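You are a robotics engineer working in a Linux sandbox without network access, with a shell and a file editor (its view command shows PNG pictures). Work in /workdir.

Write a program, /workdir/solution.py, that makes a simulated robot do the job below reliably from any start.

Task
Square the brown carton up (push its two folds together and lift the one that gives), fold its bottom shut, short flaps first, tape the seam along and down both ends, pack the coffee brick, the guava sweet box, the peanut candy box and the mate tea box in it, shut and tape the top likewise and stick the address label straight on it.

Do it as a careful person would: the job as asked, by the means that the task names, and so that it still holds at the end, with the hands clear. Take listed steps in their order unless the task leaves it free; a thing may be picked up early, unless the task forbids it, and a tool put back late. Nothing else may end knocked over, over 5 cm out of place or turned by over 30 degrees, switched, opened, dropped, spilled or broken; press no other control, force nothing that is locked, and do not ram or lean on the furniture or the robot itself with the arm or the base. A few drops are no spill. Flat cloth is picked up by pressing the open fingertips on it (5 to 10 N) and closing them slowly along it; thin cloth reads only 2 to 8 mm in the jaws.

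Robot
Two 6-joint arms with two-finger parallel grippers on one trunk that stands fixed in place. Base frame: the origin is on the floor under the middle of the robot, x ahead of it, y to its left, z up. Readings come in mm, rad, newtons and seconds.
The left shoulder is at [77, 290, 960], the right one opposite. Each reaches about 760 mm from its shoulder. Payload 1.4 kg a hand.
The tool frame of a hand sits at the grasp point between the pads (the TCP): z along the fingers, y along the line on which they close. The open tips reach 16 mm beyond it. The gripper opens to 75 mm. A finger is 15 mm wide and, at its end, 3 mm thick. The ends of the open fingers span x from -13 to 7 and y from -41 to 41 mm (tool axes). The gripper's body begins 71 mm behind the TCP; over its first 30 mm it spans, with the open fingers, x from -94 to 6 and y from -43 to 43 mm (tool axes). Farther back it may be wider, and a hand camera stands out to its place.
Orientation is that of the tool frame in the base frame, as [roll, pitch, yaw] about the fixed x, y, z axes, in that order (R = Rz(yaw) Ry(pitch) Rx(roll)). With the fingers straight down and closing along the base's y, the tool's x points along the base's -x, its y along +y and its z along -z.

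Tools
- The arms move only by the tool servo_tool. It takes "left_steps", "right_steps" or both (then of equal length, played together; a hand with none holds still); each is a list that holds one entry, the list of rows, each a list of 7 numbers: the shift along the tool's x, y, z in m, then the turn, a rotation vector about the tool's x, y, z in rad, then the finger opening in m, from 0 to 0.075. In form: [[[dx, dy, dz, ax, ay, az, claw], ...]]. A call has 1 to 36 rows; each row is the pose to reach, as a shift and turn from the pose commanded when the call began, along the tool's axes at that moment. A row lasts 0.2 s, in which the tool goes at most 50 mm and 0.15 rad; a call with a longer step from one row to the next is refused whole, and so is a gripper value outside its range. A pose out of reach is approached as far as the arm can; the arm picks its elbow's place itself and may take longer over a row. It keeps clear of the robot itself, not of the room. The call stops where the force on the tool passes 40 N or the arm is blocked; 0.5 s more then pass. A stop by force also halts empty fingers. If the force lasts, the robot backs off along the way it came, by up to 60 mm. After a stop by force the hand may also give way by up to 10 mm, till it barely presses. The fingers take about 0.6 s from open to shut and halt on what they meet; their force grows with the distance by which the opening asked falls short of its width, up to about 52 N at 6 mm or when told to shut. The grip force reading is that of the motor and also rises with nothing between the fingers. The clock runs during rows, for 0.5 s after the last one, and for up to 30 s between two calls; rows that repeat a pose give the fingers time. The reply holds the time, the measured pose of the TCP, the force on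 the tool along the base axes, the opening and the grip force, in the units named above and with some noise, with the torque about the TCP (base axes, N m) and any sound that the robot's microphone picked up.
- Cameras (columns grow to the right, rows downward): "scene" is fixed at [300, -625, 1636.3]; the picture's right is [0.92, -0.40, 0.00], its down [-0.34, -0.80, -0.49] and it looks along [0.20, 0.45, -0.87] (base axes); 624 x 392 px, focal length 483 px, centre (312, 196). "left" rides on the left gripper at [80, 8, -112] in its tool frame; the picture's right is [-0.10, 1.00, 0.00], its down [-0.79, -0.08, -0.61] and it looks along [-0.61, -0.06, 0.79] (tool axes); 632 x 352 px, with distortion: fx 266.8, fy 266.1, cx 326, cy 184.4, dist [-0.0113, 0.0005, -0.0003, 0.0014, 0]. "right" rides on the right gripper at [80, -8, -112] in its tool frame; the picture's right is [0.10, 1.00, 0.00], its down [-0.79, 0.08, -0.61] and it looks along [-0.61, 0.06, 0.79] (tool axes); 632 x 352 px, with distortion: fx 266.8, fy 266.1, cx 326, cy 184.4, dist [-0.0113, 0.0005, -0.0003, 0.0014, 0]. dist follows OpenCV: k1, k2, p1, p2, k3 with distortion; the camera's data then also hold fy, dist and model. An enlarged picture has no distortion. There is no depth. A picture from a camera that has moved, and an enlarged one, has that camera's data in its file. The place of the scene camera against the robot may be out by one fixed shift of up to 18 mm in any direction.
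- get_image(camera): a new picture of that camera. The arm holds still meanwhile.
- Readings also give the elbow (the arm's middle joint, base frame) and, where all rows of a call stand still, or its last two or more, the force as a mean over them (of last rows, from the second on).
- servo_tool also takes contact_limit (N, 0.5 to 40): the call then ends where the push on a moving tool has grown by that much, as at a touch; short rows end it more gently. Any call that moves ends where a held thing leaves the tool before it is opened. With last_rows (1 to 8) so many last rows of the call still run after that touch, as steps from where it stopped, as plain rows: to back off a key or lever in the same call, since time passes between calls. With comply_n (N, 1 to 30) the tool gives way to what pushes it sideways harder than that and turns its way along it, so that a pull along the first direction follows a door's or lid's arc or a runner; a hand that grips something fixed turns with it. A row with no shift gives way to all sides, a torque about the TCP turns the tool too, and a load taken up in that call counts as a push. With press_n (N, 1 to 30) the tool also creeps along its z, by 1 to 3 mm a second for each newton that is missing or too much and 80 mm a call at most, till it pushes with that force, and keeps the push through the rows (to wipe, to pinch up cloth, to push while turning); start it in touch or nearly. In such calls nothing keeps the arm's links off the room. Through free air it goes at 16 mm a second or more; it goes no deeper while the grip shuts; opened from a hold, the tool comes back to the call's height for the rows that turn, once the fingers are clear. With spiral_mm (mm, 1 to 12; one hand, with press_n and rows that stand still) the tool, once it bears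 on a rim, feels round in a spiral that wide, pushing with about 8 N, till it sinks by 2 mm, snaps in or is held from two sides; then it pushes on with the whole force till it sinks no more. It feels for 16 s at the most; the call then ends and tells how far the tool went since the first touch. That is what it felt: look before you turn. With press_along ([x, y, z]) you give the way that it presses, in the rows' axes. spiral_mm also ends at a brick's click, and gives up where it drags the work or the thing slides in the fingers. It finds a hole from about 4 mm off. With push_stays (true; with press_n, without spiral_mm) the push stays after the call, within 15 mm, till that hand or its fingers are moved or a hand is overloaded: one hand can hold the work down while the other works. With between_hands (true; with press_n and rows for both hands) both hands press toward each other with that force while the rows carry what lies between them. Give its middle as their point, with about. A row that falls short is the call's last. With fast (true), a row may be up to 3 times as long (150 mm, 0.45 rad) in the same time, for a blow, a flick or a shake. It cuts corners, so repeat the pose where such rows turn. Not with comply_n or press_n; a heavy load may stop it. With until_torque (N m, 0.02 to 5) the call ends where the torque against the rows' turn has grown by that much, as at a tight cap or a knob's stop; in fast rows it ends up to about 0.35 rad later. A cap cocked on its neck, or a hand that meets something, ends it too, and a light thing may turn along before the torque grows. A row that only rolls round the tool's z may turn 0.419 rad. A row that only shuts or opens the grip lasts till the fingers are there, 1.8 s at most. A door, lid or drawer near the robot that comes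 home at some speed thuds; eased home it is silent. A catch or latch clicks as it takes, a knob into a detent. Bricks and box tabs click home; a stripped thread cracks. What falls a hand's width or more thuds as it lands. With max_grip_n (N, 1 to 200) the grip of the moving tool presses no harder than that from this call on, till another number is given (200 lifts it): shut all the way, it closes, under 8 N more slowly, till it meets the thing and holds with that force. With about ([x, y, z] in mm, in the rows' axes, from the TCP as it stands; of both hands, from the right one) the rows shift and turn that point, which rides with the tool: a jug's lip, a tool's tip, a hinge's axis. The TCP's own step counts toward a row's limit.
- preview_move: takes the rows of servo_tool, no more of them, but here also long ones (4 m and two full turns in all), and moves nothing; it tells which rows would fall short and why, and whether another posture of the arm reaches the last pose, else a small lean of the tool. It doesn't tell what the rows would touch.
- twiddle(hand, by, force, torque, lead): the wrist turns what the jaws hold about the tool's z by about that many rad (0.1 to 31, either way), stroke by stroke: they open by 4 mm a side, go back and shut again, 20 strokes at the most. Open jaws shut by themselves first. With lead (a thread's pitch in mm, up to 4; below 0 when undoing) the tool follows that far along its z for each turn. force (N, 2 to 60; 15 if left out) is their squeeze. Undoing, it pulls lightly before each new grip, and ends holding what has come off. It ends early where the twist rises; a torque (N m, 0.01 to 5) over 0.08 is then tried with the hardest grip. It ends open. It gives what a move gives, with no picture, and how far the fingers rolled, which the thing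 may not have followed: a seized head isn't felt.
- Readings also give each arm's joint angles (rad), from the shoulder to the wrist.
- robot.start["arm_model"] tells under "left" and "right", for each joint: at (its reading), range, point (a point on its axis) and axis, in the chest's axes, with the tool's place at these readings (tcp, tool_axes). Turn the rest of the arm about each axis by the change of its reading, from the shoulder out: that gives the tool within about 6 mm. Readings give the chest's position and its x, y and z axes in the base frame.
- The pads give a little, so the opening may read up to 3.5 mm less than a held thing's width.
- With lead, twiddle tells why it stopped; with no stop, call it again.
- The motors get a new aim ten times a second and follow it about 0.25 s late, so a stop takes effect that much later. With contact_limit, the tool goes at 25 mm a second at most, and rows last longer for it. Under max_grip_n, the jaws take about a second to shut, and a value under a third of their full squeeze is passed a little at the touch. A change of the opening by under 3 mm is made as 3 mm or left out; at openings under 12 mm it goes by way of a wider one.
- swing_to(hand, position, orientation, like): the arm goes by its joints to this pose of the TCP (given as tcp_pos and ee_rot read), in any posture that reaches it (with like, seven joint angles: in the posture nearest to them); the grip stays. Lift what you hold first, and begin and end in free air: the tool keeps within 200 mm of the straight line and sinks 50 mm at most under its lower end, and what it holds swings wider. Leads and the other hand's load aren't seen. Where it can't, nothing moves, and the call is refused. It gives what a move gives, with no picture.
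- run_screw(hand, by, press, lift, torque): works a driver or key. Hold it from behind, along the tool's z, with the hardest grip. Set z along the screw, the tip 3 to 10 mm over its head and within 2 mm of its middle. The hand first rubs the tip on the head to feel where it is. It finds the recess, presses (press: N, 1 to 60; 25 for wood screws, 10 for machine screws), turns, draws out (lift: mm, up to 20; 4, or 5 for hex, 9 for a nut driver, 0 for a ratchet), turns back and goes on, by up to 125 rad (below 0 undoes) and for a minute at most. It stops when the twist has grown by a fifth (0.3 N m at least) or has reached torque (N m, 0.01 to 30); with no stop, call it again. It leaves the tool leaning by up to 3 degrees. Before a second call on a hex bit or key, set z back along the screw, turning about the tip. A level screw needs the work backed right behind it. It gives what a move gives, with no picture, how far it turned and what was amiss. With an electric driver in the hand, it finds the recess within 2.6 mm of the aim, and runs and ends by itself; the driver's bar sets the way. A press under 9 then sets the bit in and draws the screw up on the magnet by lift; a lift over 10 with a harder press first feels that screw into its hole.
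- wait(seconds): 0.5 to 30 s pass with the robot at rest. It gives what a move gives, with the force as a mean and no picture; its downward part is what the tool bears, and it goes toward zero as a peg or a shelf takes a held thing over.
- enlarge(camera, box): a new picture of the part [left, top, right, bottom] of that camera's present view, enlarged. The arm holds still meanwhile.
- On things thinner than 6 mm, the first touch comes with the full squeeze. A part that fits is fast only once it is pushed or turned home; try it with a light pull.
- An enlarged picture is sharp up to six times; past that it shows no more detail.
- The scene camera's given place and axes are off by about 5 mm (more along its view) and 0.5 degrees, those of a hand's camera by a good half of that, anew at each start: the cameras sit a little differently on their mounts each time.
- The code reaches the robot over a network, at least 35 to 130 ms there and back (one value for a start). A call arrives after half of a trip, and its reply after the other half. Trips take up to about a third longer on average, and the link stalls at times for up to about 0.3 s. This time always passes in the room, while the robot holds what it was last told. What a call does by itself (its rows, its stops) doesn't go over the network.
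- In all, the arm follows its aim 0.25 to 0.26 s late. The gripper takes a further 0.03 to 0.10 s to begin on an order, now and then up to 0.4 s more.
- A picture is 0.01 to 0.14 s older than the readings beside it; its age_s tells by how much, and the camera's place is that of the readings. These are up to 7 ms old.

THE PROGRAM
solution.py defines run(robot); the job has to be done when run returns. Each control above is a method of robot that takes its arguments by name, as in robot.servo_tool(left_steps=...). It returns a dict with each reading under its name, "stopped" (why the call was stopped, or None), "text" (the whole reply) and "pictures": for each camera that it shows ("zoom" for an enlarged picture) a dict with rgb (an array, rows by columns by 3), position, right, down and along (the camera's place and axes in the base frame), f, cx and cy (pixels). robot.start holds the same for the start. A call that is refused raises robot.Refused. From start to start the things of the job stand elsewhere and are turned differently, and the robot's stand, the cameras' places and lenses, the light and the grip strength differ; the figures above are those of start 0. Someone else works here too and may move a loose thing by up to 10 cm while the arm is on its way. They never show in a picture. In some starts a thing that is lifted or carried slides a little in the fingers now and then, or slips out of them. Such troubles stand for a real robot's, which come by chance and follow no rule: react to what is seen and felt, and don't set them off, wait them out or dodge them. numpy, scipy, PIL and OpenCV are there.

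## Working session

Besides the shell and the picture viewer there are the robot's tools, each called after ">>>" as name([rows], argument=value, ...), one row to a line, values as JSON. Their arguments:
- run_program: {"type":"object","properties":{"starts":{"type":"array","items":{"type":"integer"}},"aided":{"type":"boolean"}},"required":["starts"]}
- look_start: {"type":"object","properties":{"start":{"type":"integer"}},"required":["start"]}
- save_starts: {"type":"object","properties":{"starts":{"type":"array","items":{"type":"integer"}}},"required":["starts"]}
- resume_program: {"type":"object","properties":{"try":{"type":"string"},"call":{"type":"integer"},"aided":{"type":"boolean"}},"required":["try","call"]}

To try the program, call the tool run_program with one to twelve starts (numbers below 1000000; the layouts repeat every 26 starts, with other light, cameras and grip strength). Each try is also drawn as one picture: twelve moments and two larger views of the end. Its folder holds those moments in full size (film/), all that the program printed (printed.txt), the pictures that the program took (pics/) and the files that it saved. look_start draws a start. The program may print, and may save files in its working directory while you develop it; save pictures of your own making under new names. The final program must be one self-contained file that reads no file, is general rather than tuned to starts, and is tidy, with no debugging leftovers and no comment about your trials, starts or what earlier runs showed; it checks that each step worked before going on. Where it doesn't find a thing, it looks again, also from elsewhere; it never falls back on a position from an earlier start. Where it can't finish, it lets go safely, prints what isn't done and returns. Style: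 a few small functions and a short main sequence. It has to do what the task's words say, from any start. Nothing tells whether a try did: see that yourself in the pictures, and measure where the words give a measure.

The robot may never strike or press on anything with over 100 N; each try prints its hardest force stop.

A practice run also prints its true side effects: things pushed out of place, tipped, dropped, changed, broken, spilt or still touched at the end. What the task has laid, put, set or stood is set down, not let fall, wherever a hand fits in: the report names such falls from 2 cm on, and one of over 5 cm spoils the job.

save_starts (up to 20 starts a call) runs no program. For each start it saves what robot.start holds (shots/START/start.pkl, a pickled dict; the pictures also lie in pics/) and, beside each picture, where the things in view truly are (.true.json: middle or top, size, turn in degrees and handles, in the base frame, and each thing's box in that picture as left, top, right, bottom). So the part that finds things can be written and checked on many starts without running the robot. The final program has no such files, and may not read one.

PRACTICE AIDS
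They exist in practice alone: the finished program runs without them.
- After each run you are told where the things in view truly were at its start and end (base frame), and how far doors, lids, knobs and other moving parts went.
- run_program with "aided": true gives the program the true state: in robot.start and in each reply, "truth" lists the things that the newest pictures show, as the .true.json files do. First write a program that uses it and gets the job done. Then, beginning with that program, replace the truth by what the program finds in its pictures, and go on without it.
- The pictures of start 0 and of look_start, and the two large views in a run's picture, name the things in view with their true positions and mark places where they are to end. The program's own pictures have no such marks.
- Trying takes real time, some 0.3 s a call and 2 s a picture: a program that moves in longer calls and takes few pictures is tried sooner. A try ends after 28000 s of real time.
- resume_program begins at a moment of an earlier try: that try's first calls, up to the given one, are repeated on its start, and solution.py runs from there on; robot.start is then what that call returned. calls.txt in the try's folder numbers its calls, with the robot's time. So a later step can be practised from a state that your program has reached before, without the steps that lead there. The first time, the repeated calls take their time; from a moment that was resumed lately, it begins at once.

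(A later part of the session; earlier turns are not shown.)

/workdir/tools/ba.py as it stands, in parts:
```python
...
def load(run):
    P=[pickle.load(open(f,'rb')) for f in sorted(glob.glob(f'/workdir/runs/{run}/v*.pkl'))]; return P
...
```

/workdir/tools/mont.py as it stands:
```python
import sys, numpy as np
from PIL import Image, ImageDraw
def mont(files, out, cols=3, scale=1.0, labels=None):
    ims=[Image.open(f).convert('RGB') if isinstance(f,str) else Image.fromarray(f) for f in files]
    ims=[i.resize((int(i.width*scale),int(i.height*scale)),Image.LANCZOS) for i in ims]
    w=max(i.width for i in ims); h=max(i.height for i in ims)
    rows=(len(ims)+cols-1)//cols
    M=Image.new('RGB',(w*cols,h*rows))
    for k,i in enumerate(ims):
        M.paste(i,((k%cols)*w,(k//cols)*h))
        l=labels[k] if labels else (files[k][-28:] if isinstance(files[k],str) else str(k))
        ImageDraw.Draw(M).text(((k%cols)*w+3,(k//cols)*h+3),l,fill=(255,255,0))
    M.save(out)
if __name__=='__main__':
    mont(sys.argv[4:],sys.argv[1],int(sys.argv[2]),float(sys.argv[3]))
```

View /workdir/view/m.png

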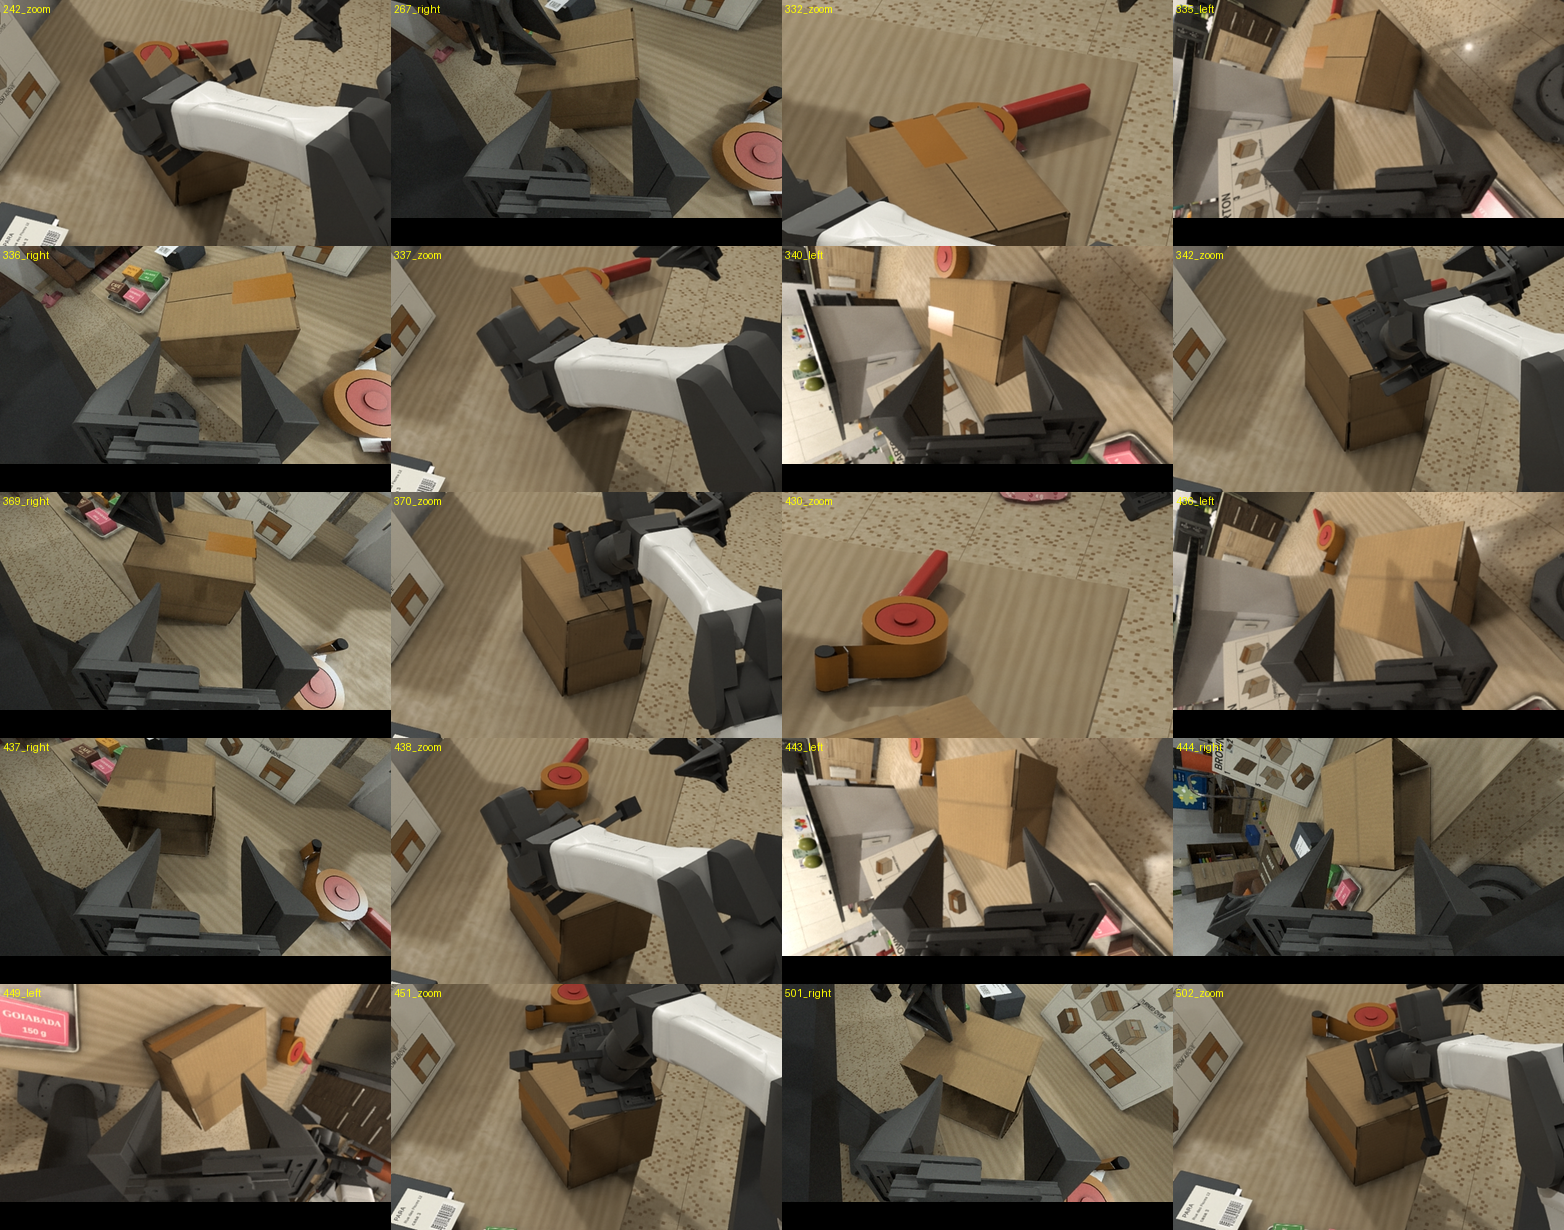

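```bash
cd /workdir && awk 'NR>=232 && NR<=400 {printf "%s:%.1f%s ", $1, $2-p, substr($4,1,2)=="se"?"":substr($4,1,2); } {p=$2}' runs/133_start185/calls.txt; echo; echo; awk 'NR>=215 && NR<=300 {printf "%s:%.1f%s ", $1, $2-p, substr($4,1,2)=="se"?"":substr($4,1,2); } {p=$2}' runs/133_start191/calls.txt; echo; cat src/k_flaps.py
```

```text
232:5.5 233:0.0ge 234:0.2en 235:1.7 236:1.0 237:1.0 238:2.2 239:1.2 240:1.0 241:6.2 242:1.4 243:1.0 244:2.8 245:1.7 246:1.6 247:3.4 248:2.2 249:1.8 250:1.8 251:1.0 252:1.8 253:1.0 254:1.0 255:1.4 256:1.0 257:1.8 258:2.8 259:3.2 260:1.9 261:1.2 262:1.2 263:2.2 264:1.0 265:1.2 266:2.4 267:1.0 268:1.2 269:2.2 270:1.0 271:1.2 272:2.4 273:1.0 274:1.2 275:2.6 276:1.0 277:1.2 278:1.4 279:1.0 280:1.2 281:1.3 282:8.1 283:1.2 284:1.3 285:1.2 286:0.8 287:1.4 288:1.0 289:7.1 290:0.1ge 291:0.2en 292:3.6 293:7.7 294:0.1ge 295:0.1ge 296:0.1en 297:6.0 298:2.0 299:0.1ge 300:0.2ge 301:0.1en 302:11.6 303:0.1ge 304:0.1en 305:1.8 306:2.2 307:1.4 308:1.0 309:1.7 310:1.0 311:1.2 312:0.8 313:1.2 314:1.0 315:6.0 316:2.6 317:0.1ge 318:0.1en 319:8.1 320:1.0 321:1.0 322:1.8 323:1.6 324:4.7 325:7.4 326:0.1ge 327:0.1en 328:5.4 329:0.1ge 330:0.1en 331:1.8 332:2.1 333:1.4 334:1.0 335:7.0 336:1.4 337:1.1 338:2.8 339:3.6 340:2.2 341:1.4 342:2.4 343:3.2 344:4.4 345:0.8sw 346:5.0 347:2.2 348:2.4 349:2.4 350:2.6 351:2.6 352:4.2 353:1.0 354:1.0 355:2.2 356:1.8 357:1.0 358:1.0 359:2.2 360:2.0 361:3.8 362:0.8sw 363:1.2 364:0.8sw 365:8.4 366:0.9sw 367:1.6 368:1.0 369:0.7sw 370:1.6 371:1.7 372:1.2sw 373:1.3 374:1.0sw 375:1.1 376:1.3sw 377:3.9 378:0.9sw 379:1.4 380:2.9 381:1.3sw 382:5.7 383:0.1ge 384:0.1en 385:9.7 386:0.1ge 387:0.1en 388:12.8 389:6.9 390:0.1ge 391:0.2ge 392:0.1en 393:13.5 394:8.3 395:1.6 396:0.0ge 397:0.2ge 398:0.1en 399:18.9 400:8.5 

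215:0.1ge 216:0.1ge 217:0.2en 218:8.6 219:0.2ge 220:0.1en 221:1.9 222:2.2 223:1.2 224:1.3 225:2.6 226:1.4 227:1.2 228:0.8 229:1.2 230:1.0 231:4.7 232:2.3 233:0.1ge 234:0.1en 235:3.1 236:6.3 237:1.6 238:1.6 239:4.5 240:7.6 241:0.1ge 242:0.1en 243:5.7 244:0.1ge 245:0.1en 246:1.8 247:2.1 248:1.5 249:1.0 250:6.7 251:1.4 252:1.0 253:2.8 254:1.7 255:1.6 256:3.5 257:2.2 258:1.8 259:1.8 260:1.8 261:1.9 262:2.8 263:3.2 264:2.3 265:2.4 266:2.4 267:2.4 268:2.6 269:2.5 270:4.2 271:2.2 272:1.8 273:2.3 274:1.6 275:3.6 276:1.4 277:7.9 278:1.8 279:1.3 280:1.2 281:1.1 282:1.2 283:1.0 284:7.0 285:0.1ge 286:0.1en 287:3.8 288:7.6 289:0.1ge 290:0.2ge 291:0.1en 292:12.1 293:2.0 294:3.7 295:1.5 296:0.8 297:2.1 298:2.2 299:4.8 300:2.4 
# ---------------------------------------------------------------- standing the carton up, and folding its flaps

FOLD_YAW, TAPE_YAW = -88, -48


def station(job, yaw):
    """Where the carton stands to be worked on: in line with the tray, and clear of it and of the feeder."""
    edge = min(nearest_corner(job, name)[1] for name in ("tray", "feeder"))
    half = np.abs(rot(Z, yaw)[1]) @ (103.5, 78.5, 0)
    x = 430 if yaw == TAPE_YAW else np.clip(job.things["tray"].frame[0, 3] - 20, 420, 445)
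    return x, min(-216, edge - half - 20), yaw


def edge_grip(along, slant, turn, out=62):
    """A pinch on a flap, in its frame; with no slant the fingers point at the hinge."""
    z = rot(Y, -slant) @ -Z
    return pose((along, -BOARD / 2, out), axes(z, np.cross(turn * Y, z)))


def pinch(job, hand, way, jaw=32):
    job.travel(hand, way[0], jaw)
    job.settle(hand)
    job.go(hand, way[1:], speed=60)
    if not 1.2 < job.grip(hand, 0, max_grip_n=200) < 8:
        raise Missed("the fingers didn't get hold of a flap")


def rest_angle(most):
    """Where a flap comes to rest that has been folded so far."""
    return 0.575 * most - 6.9


def stand_up(job):
    """Lifts the lying carton by its uppermost flap, and sets it down with its open end up."""
    carton, obstacles, end = job.carton, job.obstacles(*SIDE, job.carton), vec(*station(job, FOLD_YAW))
    start, flap = vec(*carton.frame[:2, 3], carton.yaw()), carton.flap("far")
    frames = [carton.placed(*(end + pitch / 80 * (start - end)), pitch, 14) for pitch in (76, 60, 40, 20, 0)]

    def way(how):
        along, slant, dip = how
        tool = flap @ edge_grip(along, slant, -1)
        first = pose(tool[:3, 3], rot(carton.frame[:3, 0], -dip) @ tool[:3, :3])
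        return [pose(flap[:3, :3] @ (20, -12, 45)) @ first, first] + [frame @ inv(carton.frame) @ tool for frame in frames]

    tools = way(best(list(product((40, 20, 60), (-60, -50, -70), (12, 18))), lambda how: job.ease("left", way(how), obstacles, 30), 8))
    job.park("right")
    pinch(job, "left", tools[:2])
    job.hold("left", carton)
    job.go("left", tools[2:], speed=100, spin=30)
    job.shift("left", -15 * Z, speed=40)
    job.let_go("left")
    job.grip("left", 25)
    job.go("left", job.raised("left", job.goal["left"], 50), speed=70)
    carton.frame = carton.placed(*end)


def crease(job, wall):
    """Folds a short flap halfway by a pinch. So creased, it keeps the walls square."""
    carton, obstacles = job.carton, job.obstacles(*SIDE, job.carton)
    others = cKDTree(skin([part for part in carton.parts()[0:3] + carton.parts()[6:9]], 6))
    first = carton.angles[wall]

    def way(how, angles=(0, 0.5, 1)):
        return [carton.flap(wall, first + share * (52 - first)) @ edge_grip(*how[1:]) for share in angles]

    def ease(how):
        least = job.ease(how[0], way(how), obstacles, 5)
        return min(least, gap(job.body(how[0], way(how)[-1], 5), others) * 1.5) if least > 3 else least

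    how = best(list(product(("right", "left"), (-25, 25, -10, 10), (15, -15, 30, -30), (1, -1))), ease, 10)
    hand, tools = how[0], way(how, np.linspace(0, 1, 6))
    job.park(other(hand))
    pinch(job, hand, [job.raised(hand, tools[0], 48), tools[0]])
    job.go(hand, tools[1:] + tools[4:1:-1], speed=60, spin=30)
    job.grip(hand, 20)
    job.go(hand, job.raised(hand, tools[2] @ pose(-15 * Z), 40), speed=80)
    carton.angles[wall] = rest_angle(52)


def other(hand):
    return "left" if hand == "right" else "right"


def fold_short_flaps(job, most):
    """Pushes both short flaps in at once, so that the light carton stays in its place."""
    carton = job.carton

    def tool(hand, angle, off=7):
        toward = np.interp(angle, (20, 85), (10, 6) if hand == "left" else (165, 178)) + carton.yaw()
        spot = at(carton.flap(hand, angle), (0, -off, np.interp(angle, (60, 100), (52, 46))))
        return tip_at(spot, aim(toward, np.interp(angle, (20, 90, 140), (45, 40, 34))))

    reposition(job, FOLD_YAW)
    first, angles = carton.angles, np.linspace(carton.folded("left", "right") + 5, most, 12)
    for hand in ("right", "left"):
        job.travel(hand, job.raised(hand, tool(hand, first[hand], 26), 50), 0)
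    job.move({hand: tool(hand, first[hand], 22) for hand in SIDE})
    ahead = {hand: first[hand] + (first[hand] - first[other(hand)]) / 2 for hand in SIDE}  # so pressed, it holds against the other
    job.move({hand: [tool(hand, max(angle, ahead[hand])) for angle in angles] for hand in SIDE}, speed=60, hold=1)
    job.move({hand: [tool(hand, angle) for angle in np.linspace(most, 70, 5)] + [job.raised(hand, tool(hand, 70), 75)] for hand in SIDE}, speed=80)
    carton.angles.update(left=rest_angle(most - 8), right=rest_angle(most - 8))


def by_its_end(carton, wall, angle, out=0):
    """The left hand's pinch on the left end of a long flap."""
    k = 1 if wall == "far" else -1
    return carton.flap(wall, angle) @ edge_grip(k * (86 + out), -k * 75, -k, 56 + out / 4)


def fold_long_flap(job, wall, then_to=None):
    """Rolls a long flap in by its end, while the right hand keeps the short ones down till it covers them."""
    carton = job.carton
    first = carton.angles[wall]
    palm = carton.frame @ tip_at((-44, -18 if wall == "far" else 18, 49), aim(180, 45, 180), (-5, 0, 16))
    obstacles = job.obstacles(*SIDE, carton)
    most = best(range(96, 62, -3), lambda angle: job.ease("left", [by_its_end(carton, wall, angle)], obstacles, 5), 1.5)
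    pinch(job, "left", [by_its_end(carton, wall, first, 45), by_its_end(carton, wall, first)], 36)
    if carton.folded("left", "right") < 80:
        job.travel("right", pose(95 * Z) @ palm, 0)
        job.go("right", palm, speed=60)
        job.go("left", [by_its_end(carton, wall, angle) for angle in np.linspace(first, 31, 4)], spin=30)
        job.go("right", [pose(100 * Z) @ palm, job.raised("right", pose(140 * carton.frame[:3, 0]) @ palm, 70)], speed=90)
        first = 31
    job.go("left", [by_its_end(carton, wall, angle) for angle in np.linspace(first, most, 7)], spin=30)
    flat_down = pose(by_its_end(carton, wall, 90)[:3, 3], job.goal["left"])  # where the wrist ends, the flap turns in the fingers
    if most < 87 and gap(job.body("left", flat_down, 9), obstacles) > 4:
        job.go("left", job.leant("left", flat_down, 0, ASKEW), 9, speed=50)
    job.go("left", [by_its_end(carton, wall, angle) for angle in np.linspace(most, 42, 4)], 0, spin=30)
    carton.angles.update({wall: 40, "left": 87, "right": 87})
    if then_to is not None:
        slide(job, then_to)
    job.grip("left", 25)
    job.go("left", by_its_end(carton, wall, 42, 45))


def slide(job, place):
    """Slides the carton to a place by the flap that the left hand holds."""
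    grip = inv(job.carton.frame) @ job.goal["left"]
    job.go("left", [blend(job.carton.frame, place, share) @ grip for share in (0.25, 0.5, 0.75, 1)], speed=60, spin=25)
    job.carton.frame = place


def reposition(job, yaw):
    """Sees to it that the standing carton is at its station."""
    carton, place, beyond = job.carton, job.carton.placed(*station(job, yaw)), 0

    def act():
        nonlocal beyond
        way, aimed = [by_its_end(carton, "near", carton.angles["near"], out) for out in (45, 0)], place
        if carton.folded("left") < 35:  # no room at the end: the pinch comes from above, where the flap gives way
            ways = ([carton.flap(wall) @ edge_grip(k * along, -k * slant, -k, out) for out in (110, 62)]
                    for (wall, k), along, slant in product((("far", 1), ("near", -1)), (40, 60), (50, 60)))
            obstacles = job.obstacles(*SIDE, carton)
            way = best(ways, lambda way: job.ease("left", [*way, place @ inv(carton.frame) @ way[0]], obstacles, 36), 5)
            beyond += np.clip(place[0, 3] - carton.frame[0, 3], -10, 10)
            aimed = pose(beyond * X) @ place
        away = aimed @ inv(carton.frame) @ way[0]
        pinch(job, "left", way, 36)
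        slide(job, aimed)
        job.grip("left", 25)
        job.go("left", away)

    persist(job, carton, lambda: near_to(carton.frame, place, 18, 7), act, 7)


def set_upright(job):
    persist(job, job.carton, job.carton.stands, lambda: stand_up(job))


def fold_flaps(job):
    """Folds the short flaps, then the long ones, which stay ajar till they are held for the tape."""
    carton, empty = job.carton, job.carton.other_end < 45
    for wall in ("right", "left") if empty else ():
        persist(job, carton, lambda: carton.folded(wall) > 13, lambda: crease(job, wall))
    persist(job, carton, lambda: carton.folded("left", "right") > 52, lambda: fold_short_flaps(job, 142 if empty else 130))
    reposition(job, FOLD_YAW)
    persist(job, carton, lambda: carton.folded("far") > 27, lambda: fold_long_flap(job, "far"))
    place = carton.placed(*station(job, TAPE_YAW))
    persist(job, carton, lambda: carton.folded("near") > 27, lambda: fold_long_flap(job, "near", place))
    reposition(job, TAPE_YAW)


def end_pushes(axis, pitch, push=0.0, off=0.0, share=1.0):
    """Both hands at the carton's end walls: the left turns it with open fingertips, the right is the pivot."""
    hows = {"left": (27 + pitch, 10, 0), "right": vec(60, 68, 205) + share * vec(-15, -23, -25)}
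    tools = {}
    for hand, (swung, slant, roll) in hows.items():
        s = SIDE[hand]
        clear = rot(Z, min(0, -56 - heading(axis[:3, 0])) * (hand == "left"))  # of the robot's trunk
        turn = clear @ rot(X, swung) @ rot(Y, s * slant) @ axes(s * X, -Z) @ rot(Z, roll)
        tools[hand] = loaded(hand, axis @ tip_at(-s * (103.5 + off) * X, turn), s * push * axis[:3, 0])
    return tools


def together(rows):
    return {hand: [row[hand] for row in rows] for hand in SIDE}


def tip_over(job):
    """Lays the carton on its side, its taped end away from the robot."""
    carton, (x, y, yaw) = job.carton, station(job, FOLD_YAW + 3)

    def axis(frame):
        return flat(*at(frame, (0, -33, 1.5)), heading(frame[:3, 0]))

    def on_the_way(pitch, up):
        return axis(carton.placed(x, y, yaw, pitch, up))

    start = axis(carton.frame)
    for hand, tool in end_pushes(start, 0, off=24, share=0).items():
        job.travel(hand, tool @ pose(-10 * Z), 54 if hand == "left" else 0)
    job.move(end_pushes(start, 0, off=18, share=0))
    job.move(end_pushes(start, 0, 13, share=0), speed=30)
    job.move(together([end_pushes(blend(start, on_the_way(0, 0), share), 0, 13, share=share) for share in (0.25, 0.5, 0.75, 1)]), speed=80, spin=30)
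    job.move(together([end_pushes(on_the_way(pitch, 16), pitch, 13) for pitch in range(0, -91, -10)]), speed=70, spin=30)
    job.move(together([end_pushes(on_the_way(-90, -2), -90, 13), end_pushes(on_the_way(-90, 0), -90, off=25)]), speed=40)
    job.move(end_pushes(on_the_way(-90, 60), -90, off=30))
    carton.angles.update(dict.fromkeys(WALLS, 0.0), corner=90.0)
    carton.other_end, carton.solids = 90.0, []
    carton.frame = carton.placed(x, y, yaw, 90)


def turn_over(job):
    gun_at_hand(job)
    persist(job, job.carton, lambda: job.carton.other_end > 45, lambda: tip_over(job))
    set_upright(job)
```

```bash
cd /workdir && cat > dev/probe.py <<'EOF'
import sys,pickle; sys.path.insert(0,'/workdir/dev')
def run(robot):
    R=[robot.start]
    for c in ('scene','left','right'): R.append(robot.get_image(camera=c))
    T={t['name']:t for r in R for t in r.get('truth') or []}
    R.append(robot.enlarge(camera='scene',box=[180,20,460,250]))
    pickle.dump(dict(text=robot.start['text'],now={k:v for k,v in robot.start.items() if k!='pictures'},T=T),open('probe.pkl','wb'))
EOF
cp dev/probe.py solution.py; python3 tools/chk.py 133 202 183 187 189 191 193
```

```text
183 passes 2 [353, 641]
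187 passes 2 [335, 629]
189 passes 2 [305, 564]
191 passes 2 [331, 572]
193 passes 2 [337, 586]
202 passes 2 [334, 580]
```

View /workdir/view/m.png

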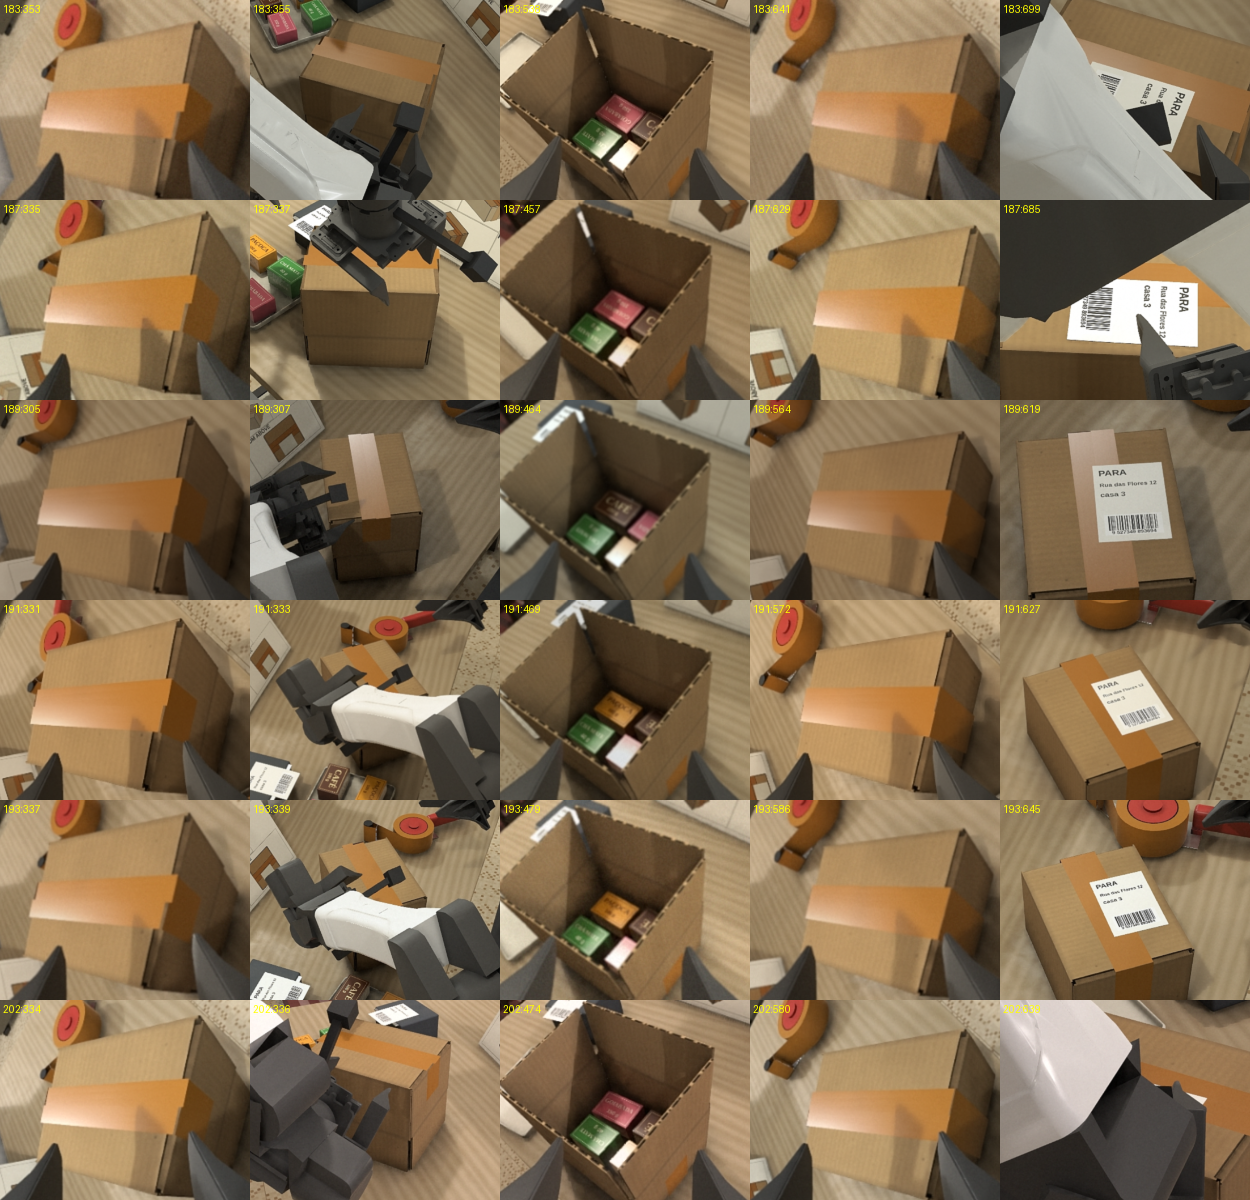

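>>> resume_program(try="133_start185", call=265, aided=true)

```text
start 185: the program ran to its end; ended at 574 s after 4 calls; force stops 0; side effects: wj carton back bottom is still touched; wj gun is still touched; picture: runs/134_start185/film.png
truly, at the start (base frame, mm): brown carton middle [510.0, -150.0, 742.0], turned -90.0 degrees; coffee brick middle [400.0, 189.0, 764.0], turned -79.0 degrees; brown carton inside top [465.0, -150.0, 818.0], turned -90.0 degrees; guava sweet box middle [417.0, 90.0, 761.0], turned -84.0 degrees; peanut candy box middle [485.0, 203.0, 763.0], turned -82.0 degrees; mate tea box middle [502.0, 105.0, 764.0], turned -78.0 degrees; address label middle [622.0, 100.0, 815.0], turned -90.0 degrees; brown carton left bottom flap middle [425.0, -125.0, 748.0], turned to 0.0 degrees (shut 90.0, open 0.0); brown carton front bottom flap middle [421.0, -150.0, 742.0], turned to 0.0 degrees (shut 90.0, open 0.0); brown carton left wall middle [510.0, -125.0, 748.0], turned to 2.0 degrees (shut 90.0, open 0.0); brown carton back bottom flap middle [421.0, -300.0, 751.0], turned to 0.0 degrees (shut 90.0, open 0.0); brown carton back wall middle [510.0, -300.0, 751.0], turned to 178.0 degrees (shut 90.0, open 0.0); brown carton left top flap middle [595.0, -125.0, 748.0], turned to 0.0 degrees (shut 90.0, open 0.0); brown carton front top flap middle [599.0, -150.0, 742.0], turned to 0.0 degrees (shut 90.0, open 0.0); pantry tray middle [451.0, 147.0, 746.0], turned -81.0 degrees; brown carton back top flap middle [599.0, -300.0, 751.0], turned to 0.0 degrees (shut 90.0, open 0.0)
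truly, at the end (base frame, mm): brown carton middle [369.0, -278.0, 866.0], turned -49.0 degrees; coffee brick middle [400.0, 189.0, 764.0], turned -79.0 degrees; brown carton inside top [427.0, -227.0, 911.0], turned -49.0 degrees; guava sweet box middle [417.0, 90.0, 761.0], turned -84.0 degrees; peanut candy box middle [485.0, 203.0, 763.0], turned -82.0 degrees; mate tea box middle [502.0, 105.0, 764.0], turned -78.0 degrees; address label middle [622.0, 100.0, 815.0], turned -90.0 degrees; brown carton back bottom flap middle [457.0, -203.0, 917.0], turned to 90.3 degrees (shut 90.0, open 0.0); brown carton back wall middle [486.0, -178.0, 866.0], turned to 91.0 degrees (shut 90.0, open 0.0); red tape gun middle [443.0, -230.0, 1079.0], turned -25.0 degrees; brown carton left bottom flap middle [385.0, -181.0, 913.0], turned to 90.0 degrees (shut 90.0, open 0.0); brown carton front bottom flap middle [398.0, -253.0, 917.0], turned to 90.3 degrees (shut 90.0, open 0.0); brown carton left wall middle [360.0, -151.0, 866.0], turned to 89.0 degrees (shut 90.0, open 0.0); brown carton back top flap middle [488.0, -176.0, 778.0], turned to -4.2 degrees (shut 90.0, open 0.0); brown carton left top flap middle [361.0, -152.0, 781.0], turned to 0.5 degrees (shut 90.0, open 0.0); brown carton right top flap middle [494.0, -305.0, 781.0], turned to -0.0 degrees (shut 90.0, open 0.0)
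truly, parts that move: brown carton left bottom flap turns from 90 (shut) to 0 (open) degrees: 0 at the start, 0 to 130.5 on the way, 90 at the end; brown carton front bottom flap turns from 90 (shut) to 0 (open) degrees: 0 at the start, -1.5 to 90.3 on the way, 90.3 at the end; brown carton left wall turns from 90 (shut) to 0 (open) degrees: 2 at the start, 2 to 135 on the way, 89 at the end; brown carton back bottom flap turns from 90 (shut) to 0 (open) degrees: 0 at the start, -11.9 to 90.3 on the way, 90.3 at the end; brown carton back wall turns from 90 (shut) to 0 (open) degrees: 178 at the start, 45 to 178 on the way, 91 at the end; brown carton left top flap turns from 90 (shut) to 0 (open) degrees: 0 at the start, 0 to 0.5 on the way, 0.5 at the end; brown carton front top flap turns from 90 (shut) to 0 (open) degrees: 0 at the start, -15.2 to 4.6 on the way, 4.6 at the end; brown carton back top flap turns from 90 (shut) to 0 (open) degrees: 0 at the start, -4.2 to 3.3 on the way, -4.2 at the end
```

```bash
cd /workdir && ls runs/134_start185/pics | grep png | tr '\n' ' '; python3 - <<'EOF'
import pickle
d=pickle.load(open('/workdir/runs/134_start185/probe.pkl','rb')); print(d['text']); print(d['T']['red tape gun']); print(d['T']['brown carton'])
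EOF
python3 tools/mont.py view/m.png 2 1.2 $(ls runs/134_start185/pics/*.png | tail -4)
```

```text
306_scene.png 307_left.png 308_right.png 309_zoom.png time_s: 573.2
left_tcp_pos: [467.0, -160.4, 909.6]
left_ee_rot: [-2.056, -0.073, 3.079]
left_wrist_force: [-0.5, 4.0, 25.4]
left_moment: [-0.26, -0.06, 0.09]
left_grip_width: 0.0
left_grip_force: 36.7
left_joint angles: [0.597, 1.168, 0.0, 0.744, 0.497, 0.677, 0.942]
left_elbow: [276.7, 152.0, 1064.0]
right_tcp_pos: [418.7, -213.8, 1134.2]
right_ee_rot: [-2.386, 1.277, -1.772]
right_wrist_force: [-1.1, -0.4, 7.4]
right_moment: [0.02, 0.25, 0.0]
right_grip_width: 21.7
right_grip_force: 50.0
right_joint angles: [0.035, -0.452, 0.0, 2.136, 0.136, 1.026, -0.335]
right_elbow: [-34.9, -303.1, 1197.1]
right joints allow a turn about the tool's z of: [2.443, -1.745]
chest position: [-0.5, 0.3, 960.2]
chest axes: [[1.0, 0.0, 0.0005], [0.0, 1.0, -0.0003], [-0.0005, 0.0003, 1.0]]
{'name': 'red tape gun', 'centre': [443.0, -230.0, 1079.0], 'size': [307.0, 125.0, 58.0], 'yaw': -25.0, 'tilt': 95, 'foot_top_z': [915.0, 1243.0], 'handles': [[416.0, -209.0, 1168.0]]}
{'name': 'brown carton', 'centre': [369.0, -278.0, 866.0], 'size': [200.0, 101.0, 4.0], 'yaw': -49.0, 'tilt': 90, 'foot_top_z': [816.0, 917.0]}
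```

View /workdir/view/m.png

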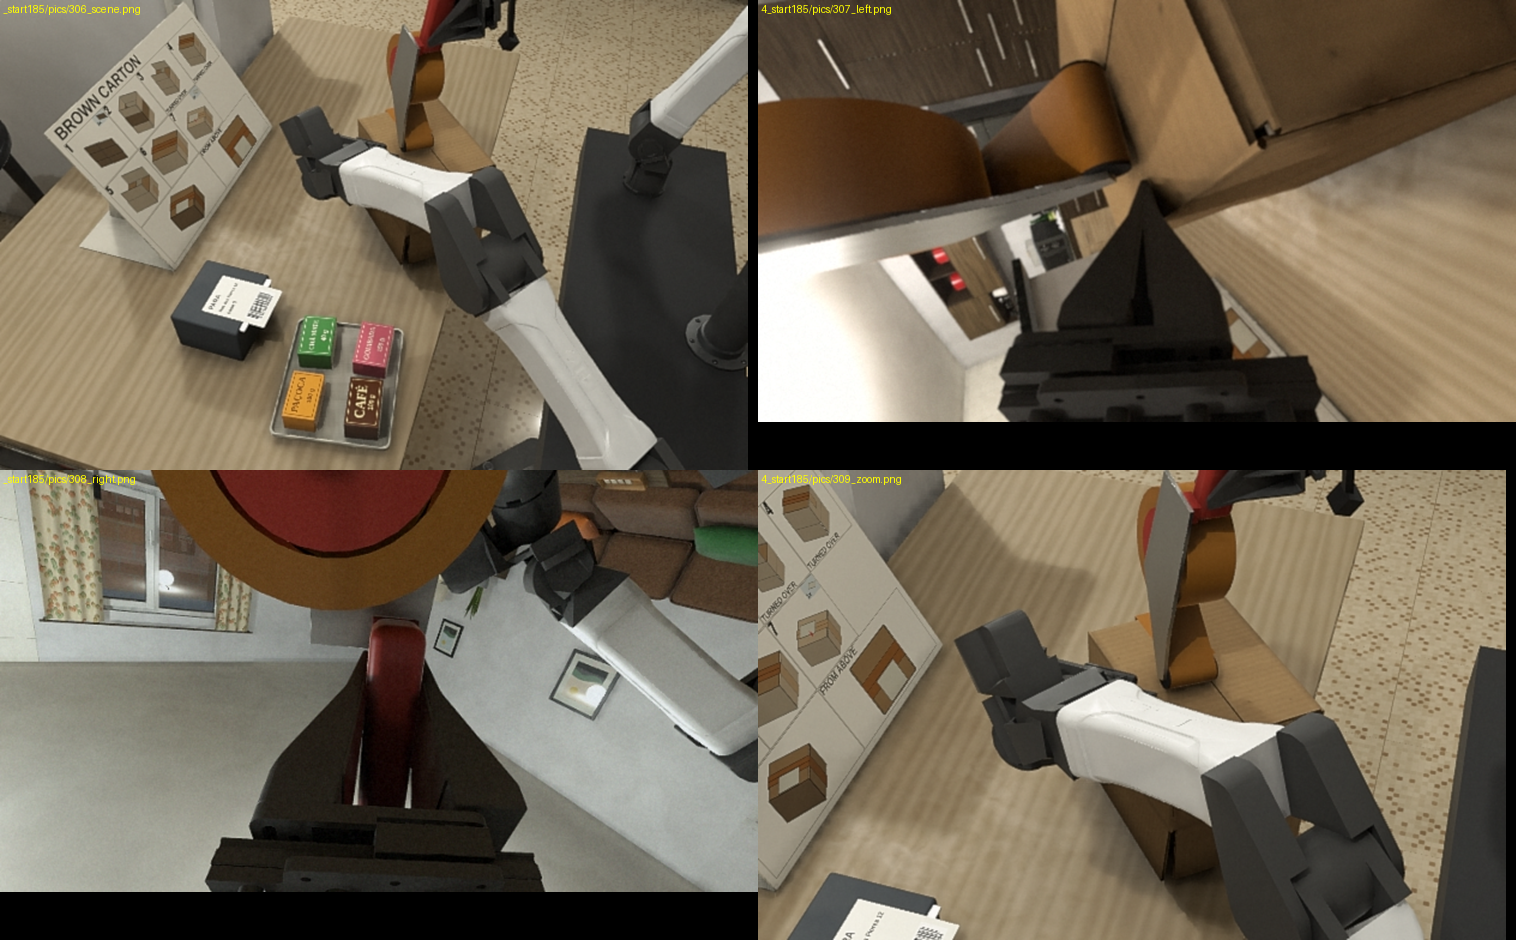

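```bash
cd /workdir && for f in $(grep -l " true (" runs/*/trace.txt); do echo -n "$(basename $(dirname $f)): "; grep -o "roller ([^)]*) true ([^)]*)" $f | python3 -c "
import sys,re
print(*['%d/%d'%(int(m[1]),int(m[4])) for l in sys.stdin for m in [re.findall(r'-?\d+',l)]][:14])"; done | tail -32; sed -n 1,175p src/g_find.py
```

```text
080_start9: -10/-11 3/1 0/-2 0/-3 0/7 0/10 1/10 0/11 1/3 -3/-3 -2/-2 -2/-4 -15/-3 -4/0
081_start9: -9/-10 2/2 2/2 -2/-3 0/-1 1/11 1/11 -2/7 2/-4 -1/-12 -2/-13 -2/-11 -2/-11 -1/-4
088_start29: -1/-5 1/-2 0/-8 1/-10 0/-4 5/5 4/1 3/0
088_start34: -3/-2 -1/2 -2/1 0/1
088_start40: -2/-2 1/4 2/-1 3/-5 -3/3 6/14 5/9 3/-5 -3/-2 5/7 4/5 -1/-4 -2/1 4/8
088_start42: -1/2 0/4 -1/-2 0/1 -4/-1 3/7 3/1 3/-4
088_start48: 2/-10 3/-4 3/-10 4/-13 1/-1 3/6 2/0 6/-5 1/4 6/15 6/13 7/5 0/1 3/8
# ---------------------------------------------------------------- finding things

BINS = 12  # directions of edges
COARSE, MEDIUM, FINE = 14, 7, 3  # by how many mm an edge may lie off at the stages of a search
SURE, LIKELY, AS_EXPECTED = 0.3, 0.18, 0.06  # qualities of a fit, and what it adds that a thing is in its place
GRID = np.insert(np.moveaxis(np.mgrid[230:760:5.0, -800:400:5.0], 0, -1), 2, TABLE, axis=2)  # all that is in reach
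TONES = np.array([[1 / 3, 1 / 3, 1 / 3], [1, -1, 0], [0, 1, -1]], np.float32)
PAINTS = {  # by how much lighter, redder and yellower than the table they are
    "card": lambda light, red, yellow: (red + yellow > 11) & (yellow > 5),
    "brown": lambda light, red, yellow: (abs(red - yellow - 32 - light / 9) < 26) & (red > 1 - light / 8) & (yellow > -20) & (light < 15),
    "pink": lambda light, red, yellow: (red > 6) & (yellow < -19),
    "yellow": lambda light, red, yellow: (red > 8) & (yellow > 22),
    "green": lambda light, red, yellow: red < -24,
    "red": lambda light, red, yellow: (red > 14) & (red - yellow > 25),
    "steel": lambda light, red, yellow: (red + yellow < -8) & (red > -19) & (light > -65),
    "black": lambda light, red, yellow: (red + yellow < -20) & (red > -22) & (light < 10),
    "mirror": lambda light, red, yellow: abs(red + yellow) + abs(light) / 2 > 15,
    "white": lambda light, red, yellow: (red + yellow < -24) & (light > 22)}


def tones(rgb, floor=6):
    return 100 * np.log(rgb + np.float32(floor)) @ TONES.T


def blurred(image, sigma):
    return cv2.GaussianBlur(np.float32(image), (0, 0), sigma)


def edge_maps(rgb):
    """For each direction, how clearly (0 to 1) an edge runs through each pixel."""
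    image = blurred(tones(rgb, 25) * np.float32([1, 2.5, 2.5]), 0.8)
    across, down = (cv2.Sobel(image, -1, *order, scale=1 / 8) for order in ((1, 0), (0, 1)))
    (v, u), powers = np.mgrid[-5:6, -5:6], []
    for angle in np.arange(BINS) * np.pi / BINS:
        c, s = float(np.cos(angle)), float(np.sin(angle))
        line = np.exp(-((u * c + v * s) / 4.5) ** 4 - ((v * c - u * s) / 0.7) ** 2)
        powers.append(cv2.transform(cv2.filter2D(c * down - s * across, -1, line / line.sum()) ** 2, np.ones((1, 3))))
    strongest = cv2.dilate(np.max(powers, 0), np.ones((3, 3))) + 0.01
    return [power / (power + 6) * (power / strongest) ** 2 for power in powers]


class Mesh:
    """Points on the edges and faces of some solids, as weights of their corners."""

    def __init__(self, solids, step):
        self.step, corners = step, np.vstack([np.vstack(solid) for solid in solids])
        weights, edges, quads, self.faces, self.firsts, first = np.eye(len(corners)), [], [], [], [], 0
        for number, solid in enumerate(solids):
            low, high = first + np.arange(2 * len(solid[0])).reshape(2, -1)
            first = high[-1] + 1
            sides = [(low[i - 1], low[i], high[i - 1], high[i]) for i in range(len(low))]
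            edges += [pair for a, b, c, d in sides for pair in ((a, b), (c, d), (a, c))[:3 if len(low) == 4 else 2]]
            self.firsts.append(len(self.faces))
            for face in [[side] for side in sides] + [[(ring[i], ring[i + 1], ring[-1 - i], ring[-2 - i])
                                                       for i in range(len(low) // 2 - 1)] for ring in (low[::-1], high)]:
                quads += [(quad, len(self.faces), number) for quad in face]
                self.faces.append(face[0][:3])

        def shares(a, b, pitch):
            count = int(norm(corners[a] - corners[b]) / pitch + 0.7)
            return (np.arange(count) + 0.5) / max(count, 1)

        self.rim, self.along = np.swapaxes([(weights[[a, b]].T @ (1 - s, s), weights[b] - weights[a])
                                            for a, b in edges for s in shares(a, b, step)], 0, 1)
        self.spots, self.face, self.solid = map(np.array, zip(*[
            (weights[[a, b, c, d]].T @ np.outer((1 - t, t), (1 - s, s)).ravel(), face, number)
            for (a, b, c, d), face, number in quads for s in shares(a, b, 1.5 * step) for t in shares(b, d, 1.5 * step)]))

    def planes(self, corners):
        a, b, c = corners[np.transpose(self.faces)]
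        normals = unit(np.cross(b - a, c - a))
        return normals, (normals * a).sum(1)

    def unhidden(self, points, planes, eye):
        normals, offsets = planes
        start, end = (np.float32(place @ normals.T - offsets + 0.4) for place in (eye, points))
        share = start / (start - end + 1e-4)
        enters = np.maximum.reduceat(np.where(start > 0, np.where(end > 0, 2, share), 0), self.firsts, axis=1)
        leaves = np.minimum.reduceat(np.where((start <= 0) & (end > 0), share, 1), self.firsts, axis=1)
        return (enters >= leaves).all(1)


class Sight:
    """What a picture tells for or against a thing's edges and paints at each pixel."""

    def __init__(self, view, thing, others):
        self.eye, heights = view.frame[:3, 3], thing.corners()[:, 2]
        self.distance = norm(thing.middle() - self.eye)
        view = deepcopy(view)
        view.hide([part for other in others for part in other.parts()], 1, max(heights.min() + 6, heights.max() - 10))
        zoom = min(1, 1.1 * self.distance / view.lens[0, 0])
        rgb, free = (cv2.resize(image, None, fx=zoom, fy=zoom, interpolation=cv2.INTER_AREA) for image in (view.rgb, view.free))
        self.free = np.pad(np.float32(free[2:-2, 2:-2]), 2)
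        self.camera = np.array([[zoom, 0, zoom / 2], [0, zoom, zoom / 2], [0, 0, 1]]) @ view.lens @ inv(view.frame)[:3]
        colours = cv2.split(np.float32(tones(blurred(rgb, 1.2)) - view.table_tone))
        against = np.where(PAINTS["steel"](*colours), -0.1, -0.4)  # any paint may look like steel where it glares
        paints = [blurred(np.where(PAINTS[paint](*colours), 0.6, against), 1.5) * self.free for paint in thing.paints]
        edges, self.maps, self.per_mm = edge_maps(rgb), {}, zoom * view.lens[0, 0] / self.distance
        for scale in (COARSE, MEDIUM, FINE):
            pixels = scale * self.per_mm
            wide = [blurred(cv2.dilate(edge * self.free, np.ones((int(pixels + 1) | 1,) * 2)), pixels / 3.5) for edge in edges]
            usual = [np.maximum(cv2.blur(edge, (int(3 * pixels + 15) | 1,) * 2), 0.22) for edge in wide]
            self.maps[scale] = np.stack([*((np.array(wide) - usual) * self.free), *paints], dtype=np.float16)

    def pixels(self, points, moves):
        seen = np.float32(self.camera @ moves) @ np.float32(np.insert(points, 3, 1, axis=1).T)
        return np.moveaxis(seen[:, :2] / np.maximum(seen[:, 2:], 1e-3), 1, 0)

    def tally(self, mesh, corners, planes, scale, moves):
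        """The evidence for each move of a thing, and how much of the thing is in view before the moves."""
        rim, along, spots = mesh.rim @ corners, unit(mesh.along @ corners), mesh.spots @ corners
        facing = (planes[0][mesh.face] * unit(self.eye - spots)).sum(1)
        edges, faces = mesh.unhidden(rim, planes, self.eye), facing > 0.1
        faces[faces] = mesh.unhidden(spots[faces], planes, self.eye)
        rim, along = rim[edges], along[edges]
        here, on = (np.complex64((1, 1j) @ self.pixels(rim + by * along, STAY)[:, 0]) for by in (0, mesh.step))
        layers = np.r_[np.round(np.angle(on - here) * BINS / np.pi).astype(int) % BINS,
                       np.minimum(BINS + mesh.solid[faces], len(self.maps[scale]) - 1)]
        weights = np.r_[norm(np.cross(along, unit(self.eye - rim))) / crowding(here, on - here + 0.01, FINE * self.per_mm), facing[faces]]
        weights *= min(2, (400 / self.distance) ** 0.5)
        u, v = self.pixels(np.vstack([rim, spots[faces]]), np.vstack([moves, STAY]))
        u, v = np.clip(u, 0, self.free.shape[1] - 1).astype(int), np.clip(v, 0, self.free.shape[0] - 1).astype(int)
        return self.maps[scale][layers, v[:-1], u[:-1]] @ weights, self.free[v[-1], u[-1]] @ weights


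def crowding(places, steps, width):
    """How many bits of edge, given as complex pixels, lie on top of each one."""
    offs = (places[:, None] - places) / steps
    shared = np.maximum(1 - np.abs(offs.real), 0) * np.maximum(1 - np.abs(offs.imag * np.abs(steps) / (1.5 * width)), 0)
    return (shared * (np.abs(np.sin(np.angle(steps)[:, None] - np.angle(steps))) < 0.35)).sum(1)


class Search:
    """Moves and bends copies of a thing till they fit some pictures."""

    def __init__(self, thing, views, others):
        self.radius = norm(thing.corners() - thing.middle()).max()
        shapes = {len(twin.shape()): twin.shape() for twin in (thing.seen or thing, thing)}  # a strip of tape may be new
        self.meshes = {count: Mesh(shape, 14 if isinstance(thing, Carton) else 5) for count, shape in shapes.items()}
        self.sights = [Sight(view, thing, others) for view in views]

    def tally(self, thing, scale, moves):
        corners, mesh = thing.corners(), self.meshes[len(thing.shape())]
        planes = mesh.planes(corners)
        return list(zip(*(sight.tally(mesh, corners, planes, scale, moves) for sight in self.sights)))

    def shifted(self, thing, scale, reach, turns, step, count=1):
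        """The best few places on a grid round a thing, as (score, thing)."""
        line, origin = np.arange(-reach, reach + 0.01, step), pose(thing.frame[:3, 3])
        moves = np.repeat([origin @ flat(0, 0, 0, turn) @ inv(origin) for turn in turns], len(line) ** 2, 0)
        shifts = np.tile(list(product(line, line)), (len(turns), 1))
        moves[:, :2, 3] += shifts
        scores, found = sum(self.tally(thing, scale, moves)[0]) - 0.02 * norm(shifts), []
        for _ in range(count):
            k = scores.argmax()
            found.append((scores[k], thing.like(moves[k] @ thing.frame)))
            scores[norm(shifts - shifts[k]) < 2.5 * step] = -np.inf
        return found

    def nudged(self, thing, scale, step):
        return self.shifted(thing, scale, 2 * step, np.arange(-2, 3) * np.degrees(1.3 * step / self.radius), step)[0]

    def bent(self, thing, expected, scale, span, step):
        for name, (least, most) in thing.ranges().items():
            angles = np.unique(np.clip(thing.angles[name] + np.arange(-span, span + 1, step), least, most))
            choices = [thing.like(thing.frame, **{name: angle}) for angle in angles]
            scored = [self.shifted(choice, scale, scale if name == "corner" else 0, [0], scale / 2)[0] for choice in choices]
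            thing = max(scored, key=lambda pair: pair[0] - min(abs(pair[1].angles[name] - expected.angles[name]), 20) / 5)[1]
        return thing

    def found(self, expected, turns):
        """The best fit in a wide circle round where a thing is expected, as (score, thing)."""
        reach = 40 if expected.name in CARRIES else 120
        rough = [pair for turn in turns for pair in self.shifted(expected.turned(turn), COARSE, reach, (-10, 0, 10), 10, 3)]
        rough = [expected] + [thing for _, thing in sorted(rough, key=first_of)[-4:]]
```

```bash
cd /workdir && sed -n 175,215p src/g_find.py; ls runs/*/gun*.pkl | cut -d/ -f2 | uniq -c; sed -n '/^class View/,/^def /p' src/c_view.py | head -60
```

```text
        rough = [expected] + [thing for _, thing in sorted(rough, key=first_of)[-4:]]
        thing = max((self.nudged(self.nudged(thing, COARSE, 6)[1], MEDIUM, 3) for thing in rough), key=first_of)[1]
        thing = self.nudged(self.bent(thing, expected, MEDIUM, 120, 6), MEDIUM, 3)[1]
        thing = self.nudged(self.bent(thing, expected, MEDIUM, 120, 6), FINE, 2)[1]
        return self.nudged(self.bent(thing, thing, FINE, 4, 2), FINE, 0.7)

    def quality(self, thing):
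        """The evidence per bit in view; each picture may be a little off."""
        scores, in_view = self.tally(thing, FINE, np.array([pose(shift) for shift in product((-4, -2, 0, 2, 4), repeat=3)]))
        return np.max(scores, 1).sum() / (sum(in_view) + 30)


def first_of(pair):
    return pair[0]


def best_fit(expected, views, others):
    """Looks for a thing in some pictures: as it should lie, or else as it may. Gives the quality and a fitted copy."""
    search = Search(expected, views, others)
    fits = [search.found(expected, (0,) if expected.seen else expected.turns())]
    if expected.upset or search.quality(fits[0][1]) < SURE:
        fits += [search.found(stance, stance.turns()) for stance in expected.stances()]
    found = max(fits, key=first_of)[1]
    return search.quality(found), found


def adopt(thing, quality, found):
    if quality > LIKELY:
        vars(thing).update(vars(found), seen=found, angles=dict(found.angles))
    return quality > LIKELY


def fit(thing, views, others):
    """Tells whether some pictures show a thing, and takes its place from them."""
    quality, found = best_fit(thing.like(thing.frame), views, others)
    return adopt(thing, quality + AS_EXPECTED * near_to(found.frame, thing.frame, 20, 10), found)


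def colours_at(view, points):
    """Which of some points a picture shows, and their tones against the table's."""
    u, v = np.moveaxis(np.clip(view.pixels(points), -9, 9999).astype(np.float32), -1, 0)
      1 007_start4
      8 088_start29
      4 088_start34
     16 088_start40
      8 088_start42
     36 088_start48
      1 091_start39
      1 092_start36
class View:
    """A picture without distortion, with its camera's pose and a mask of what the robot doesn't hide."""

    def __init__(self, picture, camera):
        self.camera = camera
        self.lens = np.array([[picture["f"], 0, picture["cx"] - 0.5],
                              [0, picture.get("fy", picture["f"]), picture["cy"] - 0.5], [0, 0, 1]])
        self.rgb = np.ascontiguousarray(picture["rgb"])
        self.free = np.ones(self.rgb.shape[:2], np.uint8)
        if "dist" in picture:
            self.rgb, self.free = (cv2.undistort(image, self.lens, np.array(picture["dist"], float))
                                   for image in (self.rgb, self.free))
        self.frame = pose(picture["position"], axes(picture["along"], picture["right"]))

    def pixels(self, points):
        seen = at(inv(self.frame), points) @ self.lens.T
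        return seen[..., :2] / np.maximum(seen[..., 2:], 1e-3)

    def rays(self, pixels):
        """The directions of pixels, in the camera's axes."""
        return unit(np.insert(np.reshape(pixels, (-1, 2)), 2, 1.0, axis=1) @ np.linalg.inv(self.lens).T)

    def hide(self, parts, margin=3, above=0):
        """Masks what lies behind some solids, as far as they rise above a height."""
        for part in (np.vstack(part) for part in parts):
            points = np.linspace(part, part[:, None], 17).reshape(-1, 3)
            points = points[(at(inv(self.frame), points)[:, 2] > 35) & (points[:, 2] > above)]
            if len(points):
                cv2.fillConvexPoly(self.free, cv2.convexHull(self.pixels(points).astype(np.int32)), 0)
        self.free = cv2.erode(self.free, np.ones((2 * margin + 1,) * 2, np.uint8))
```

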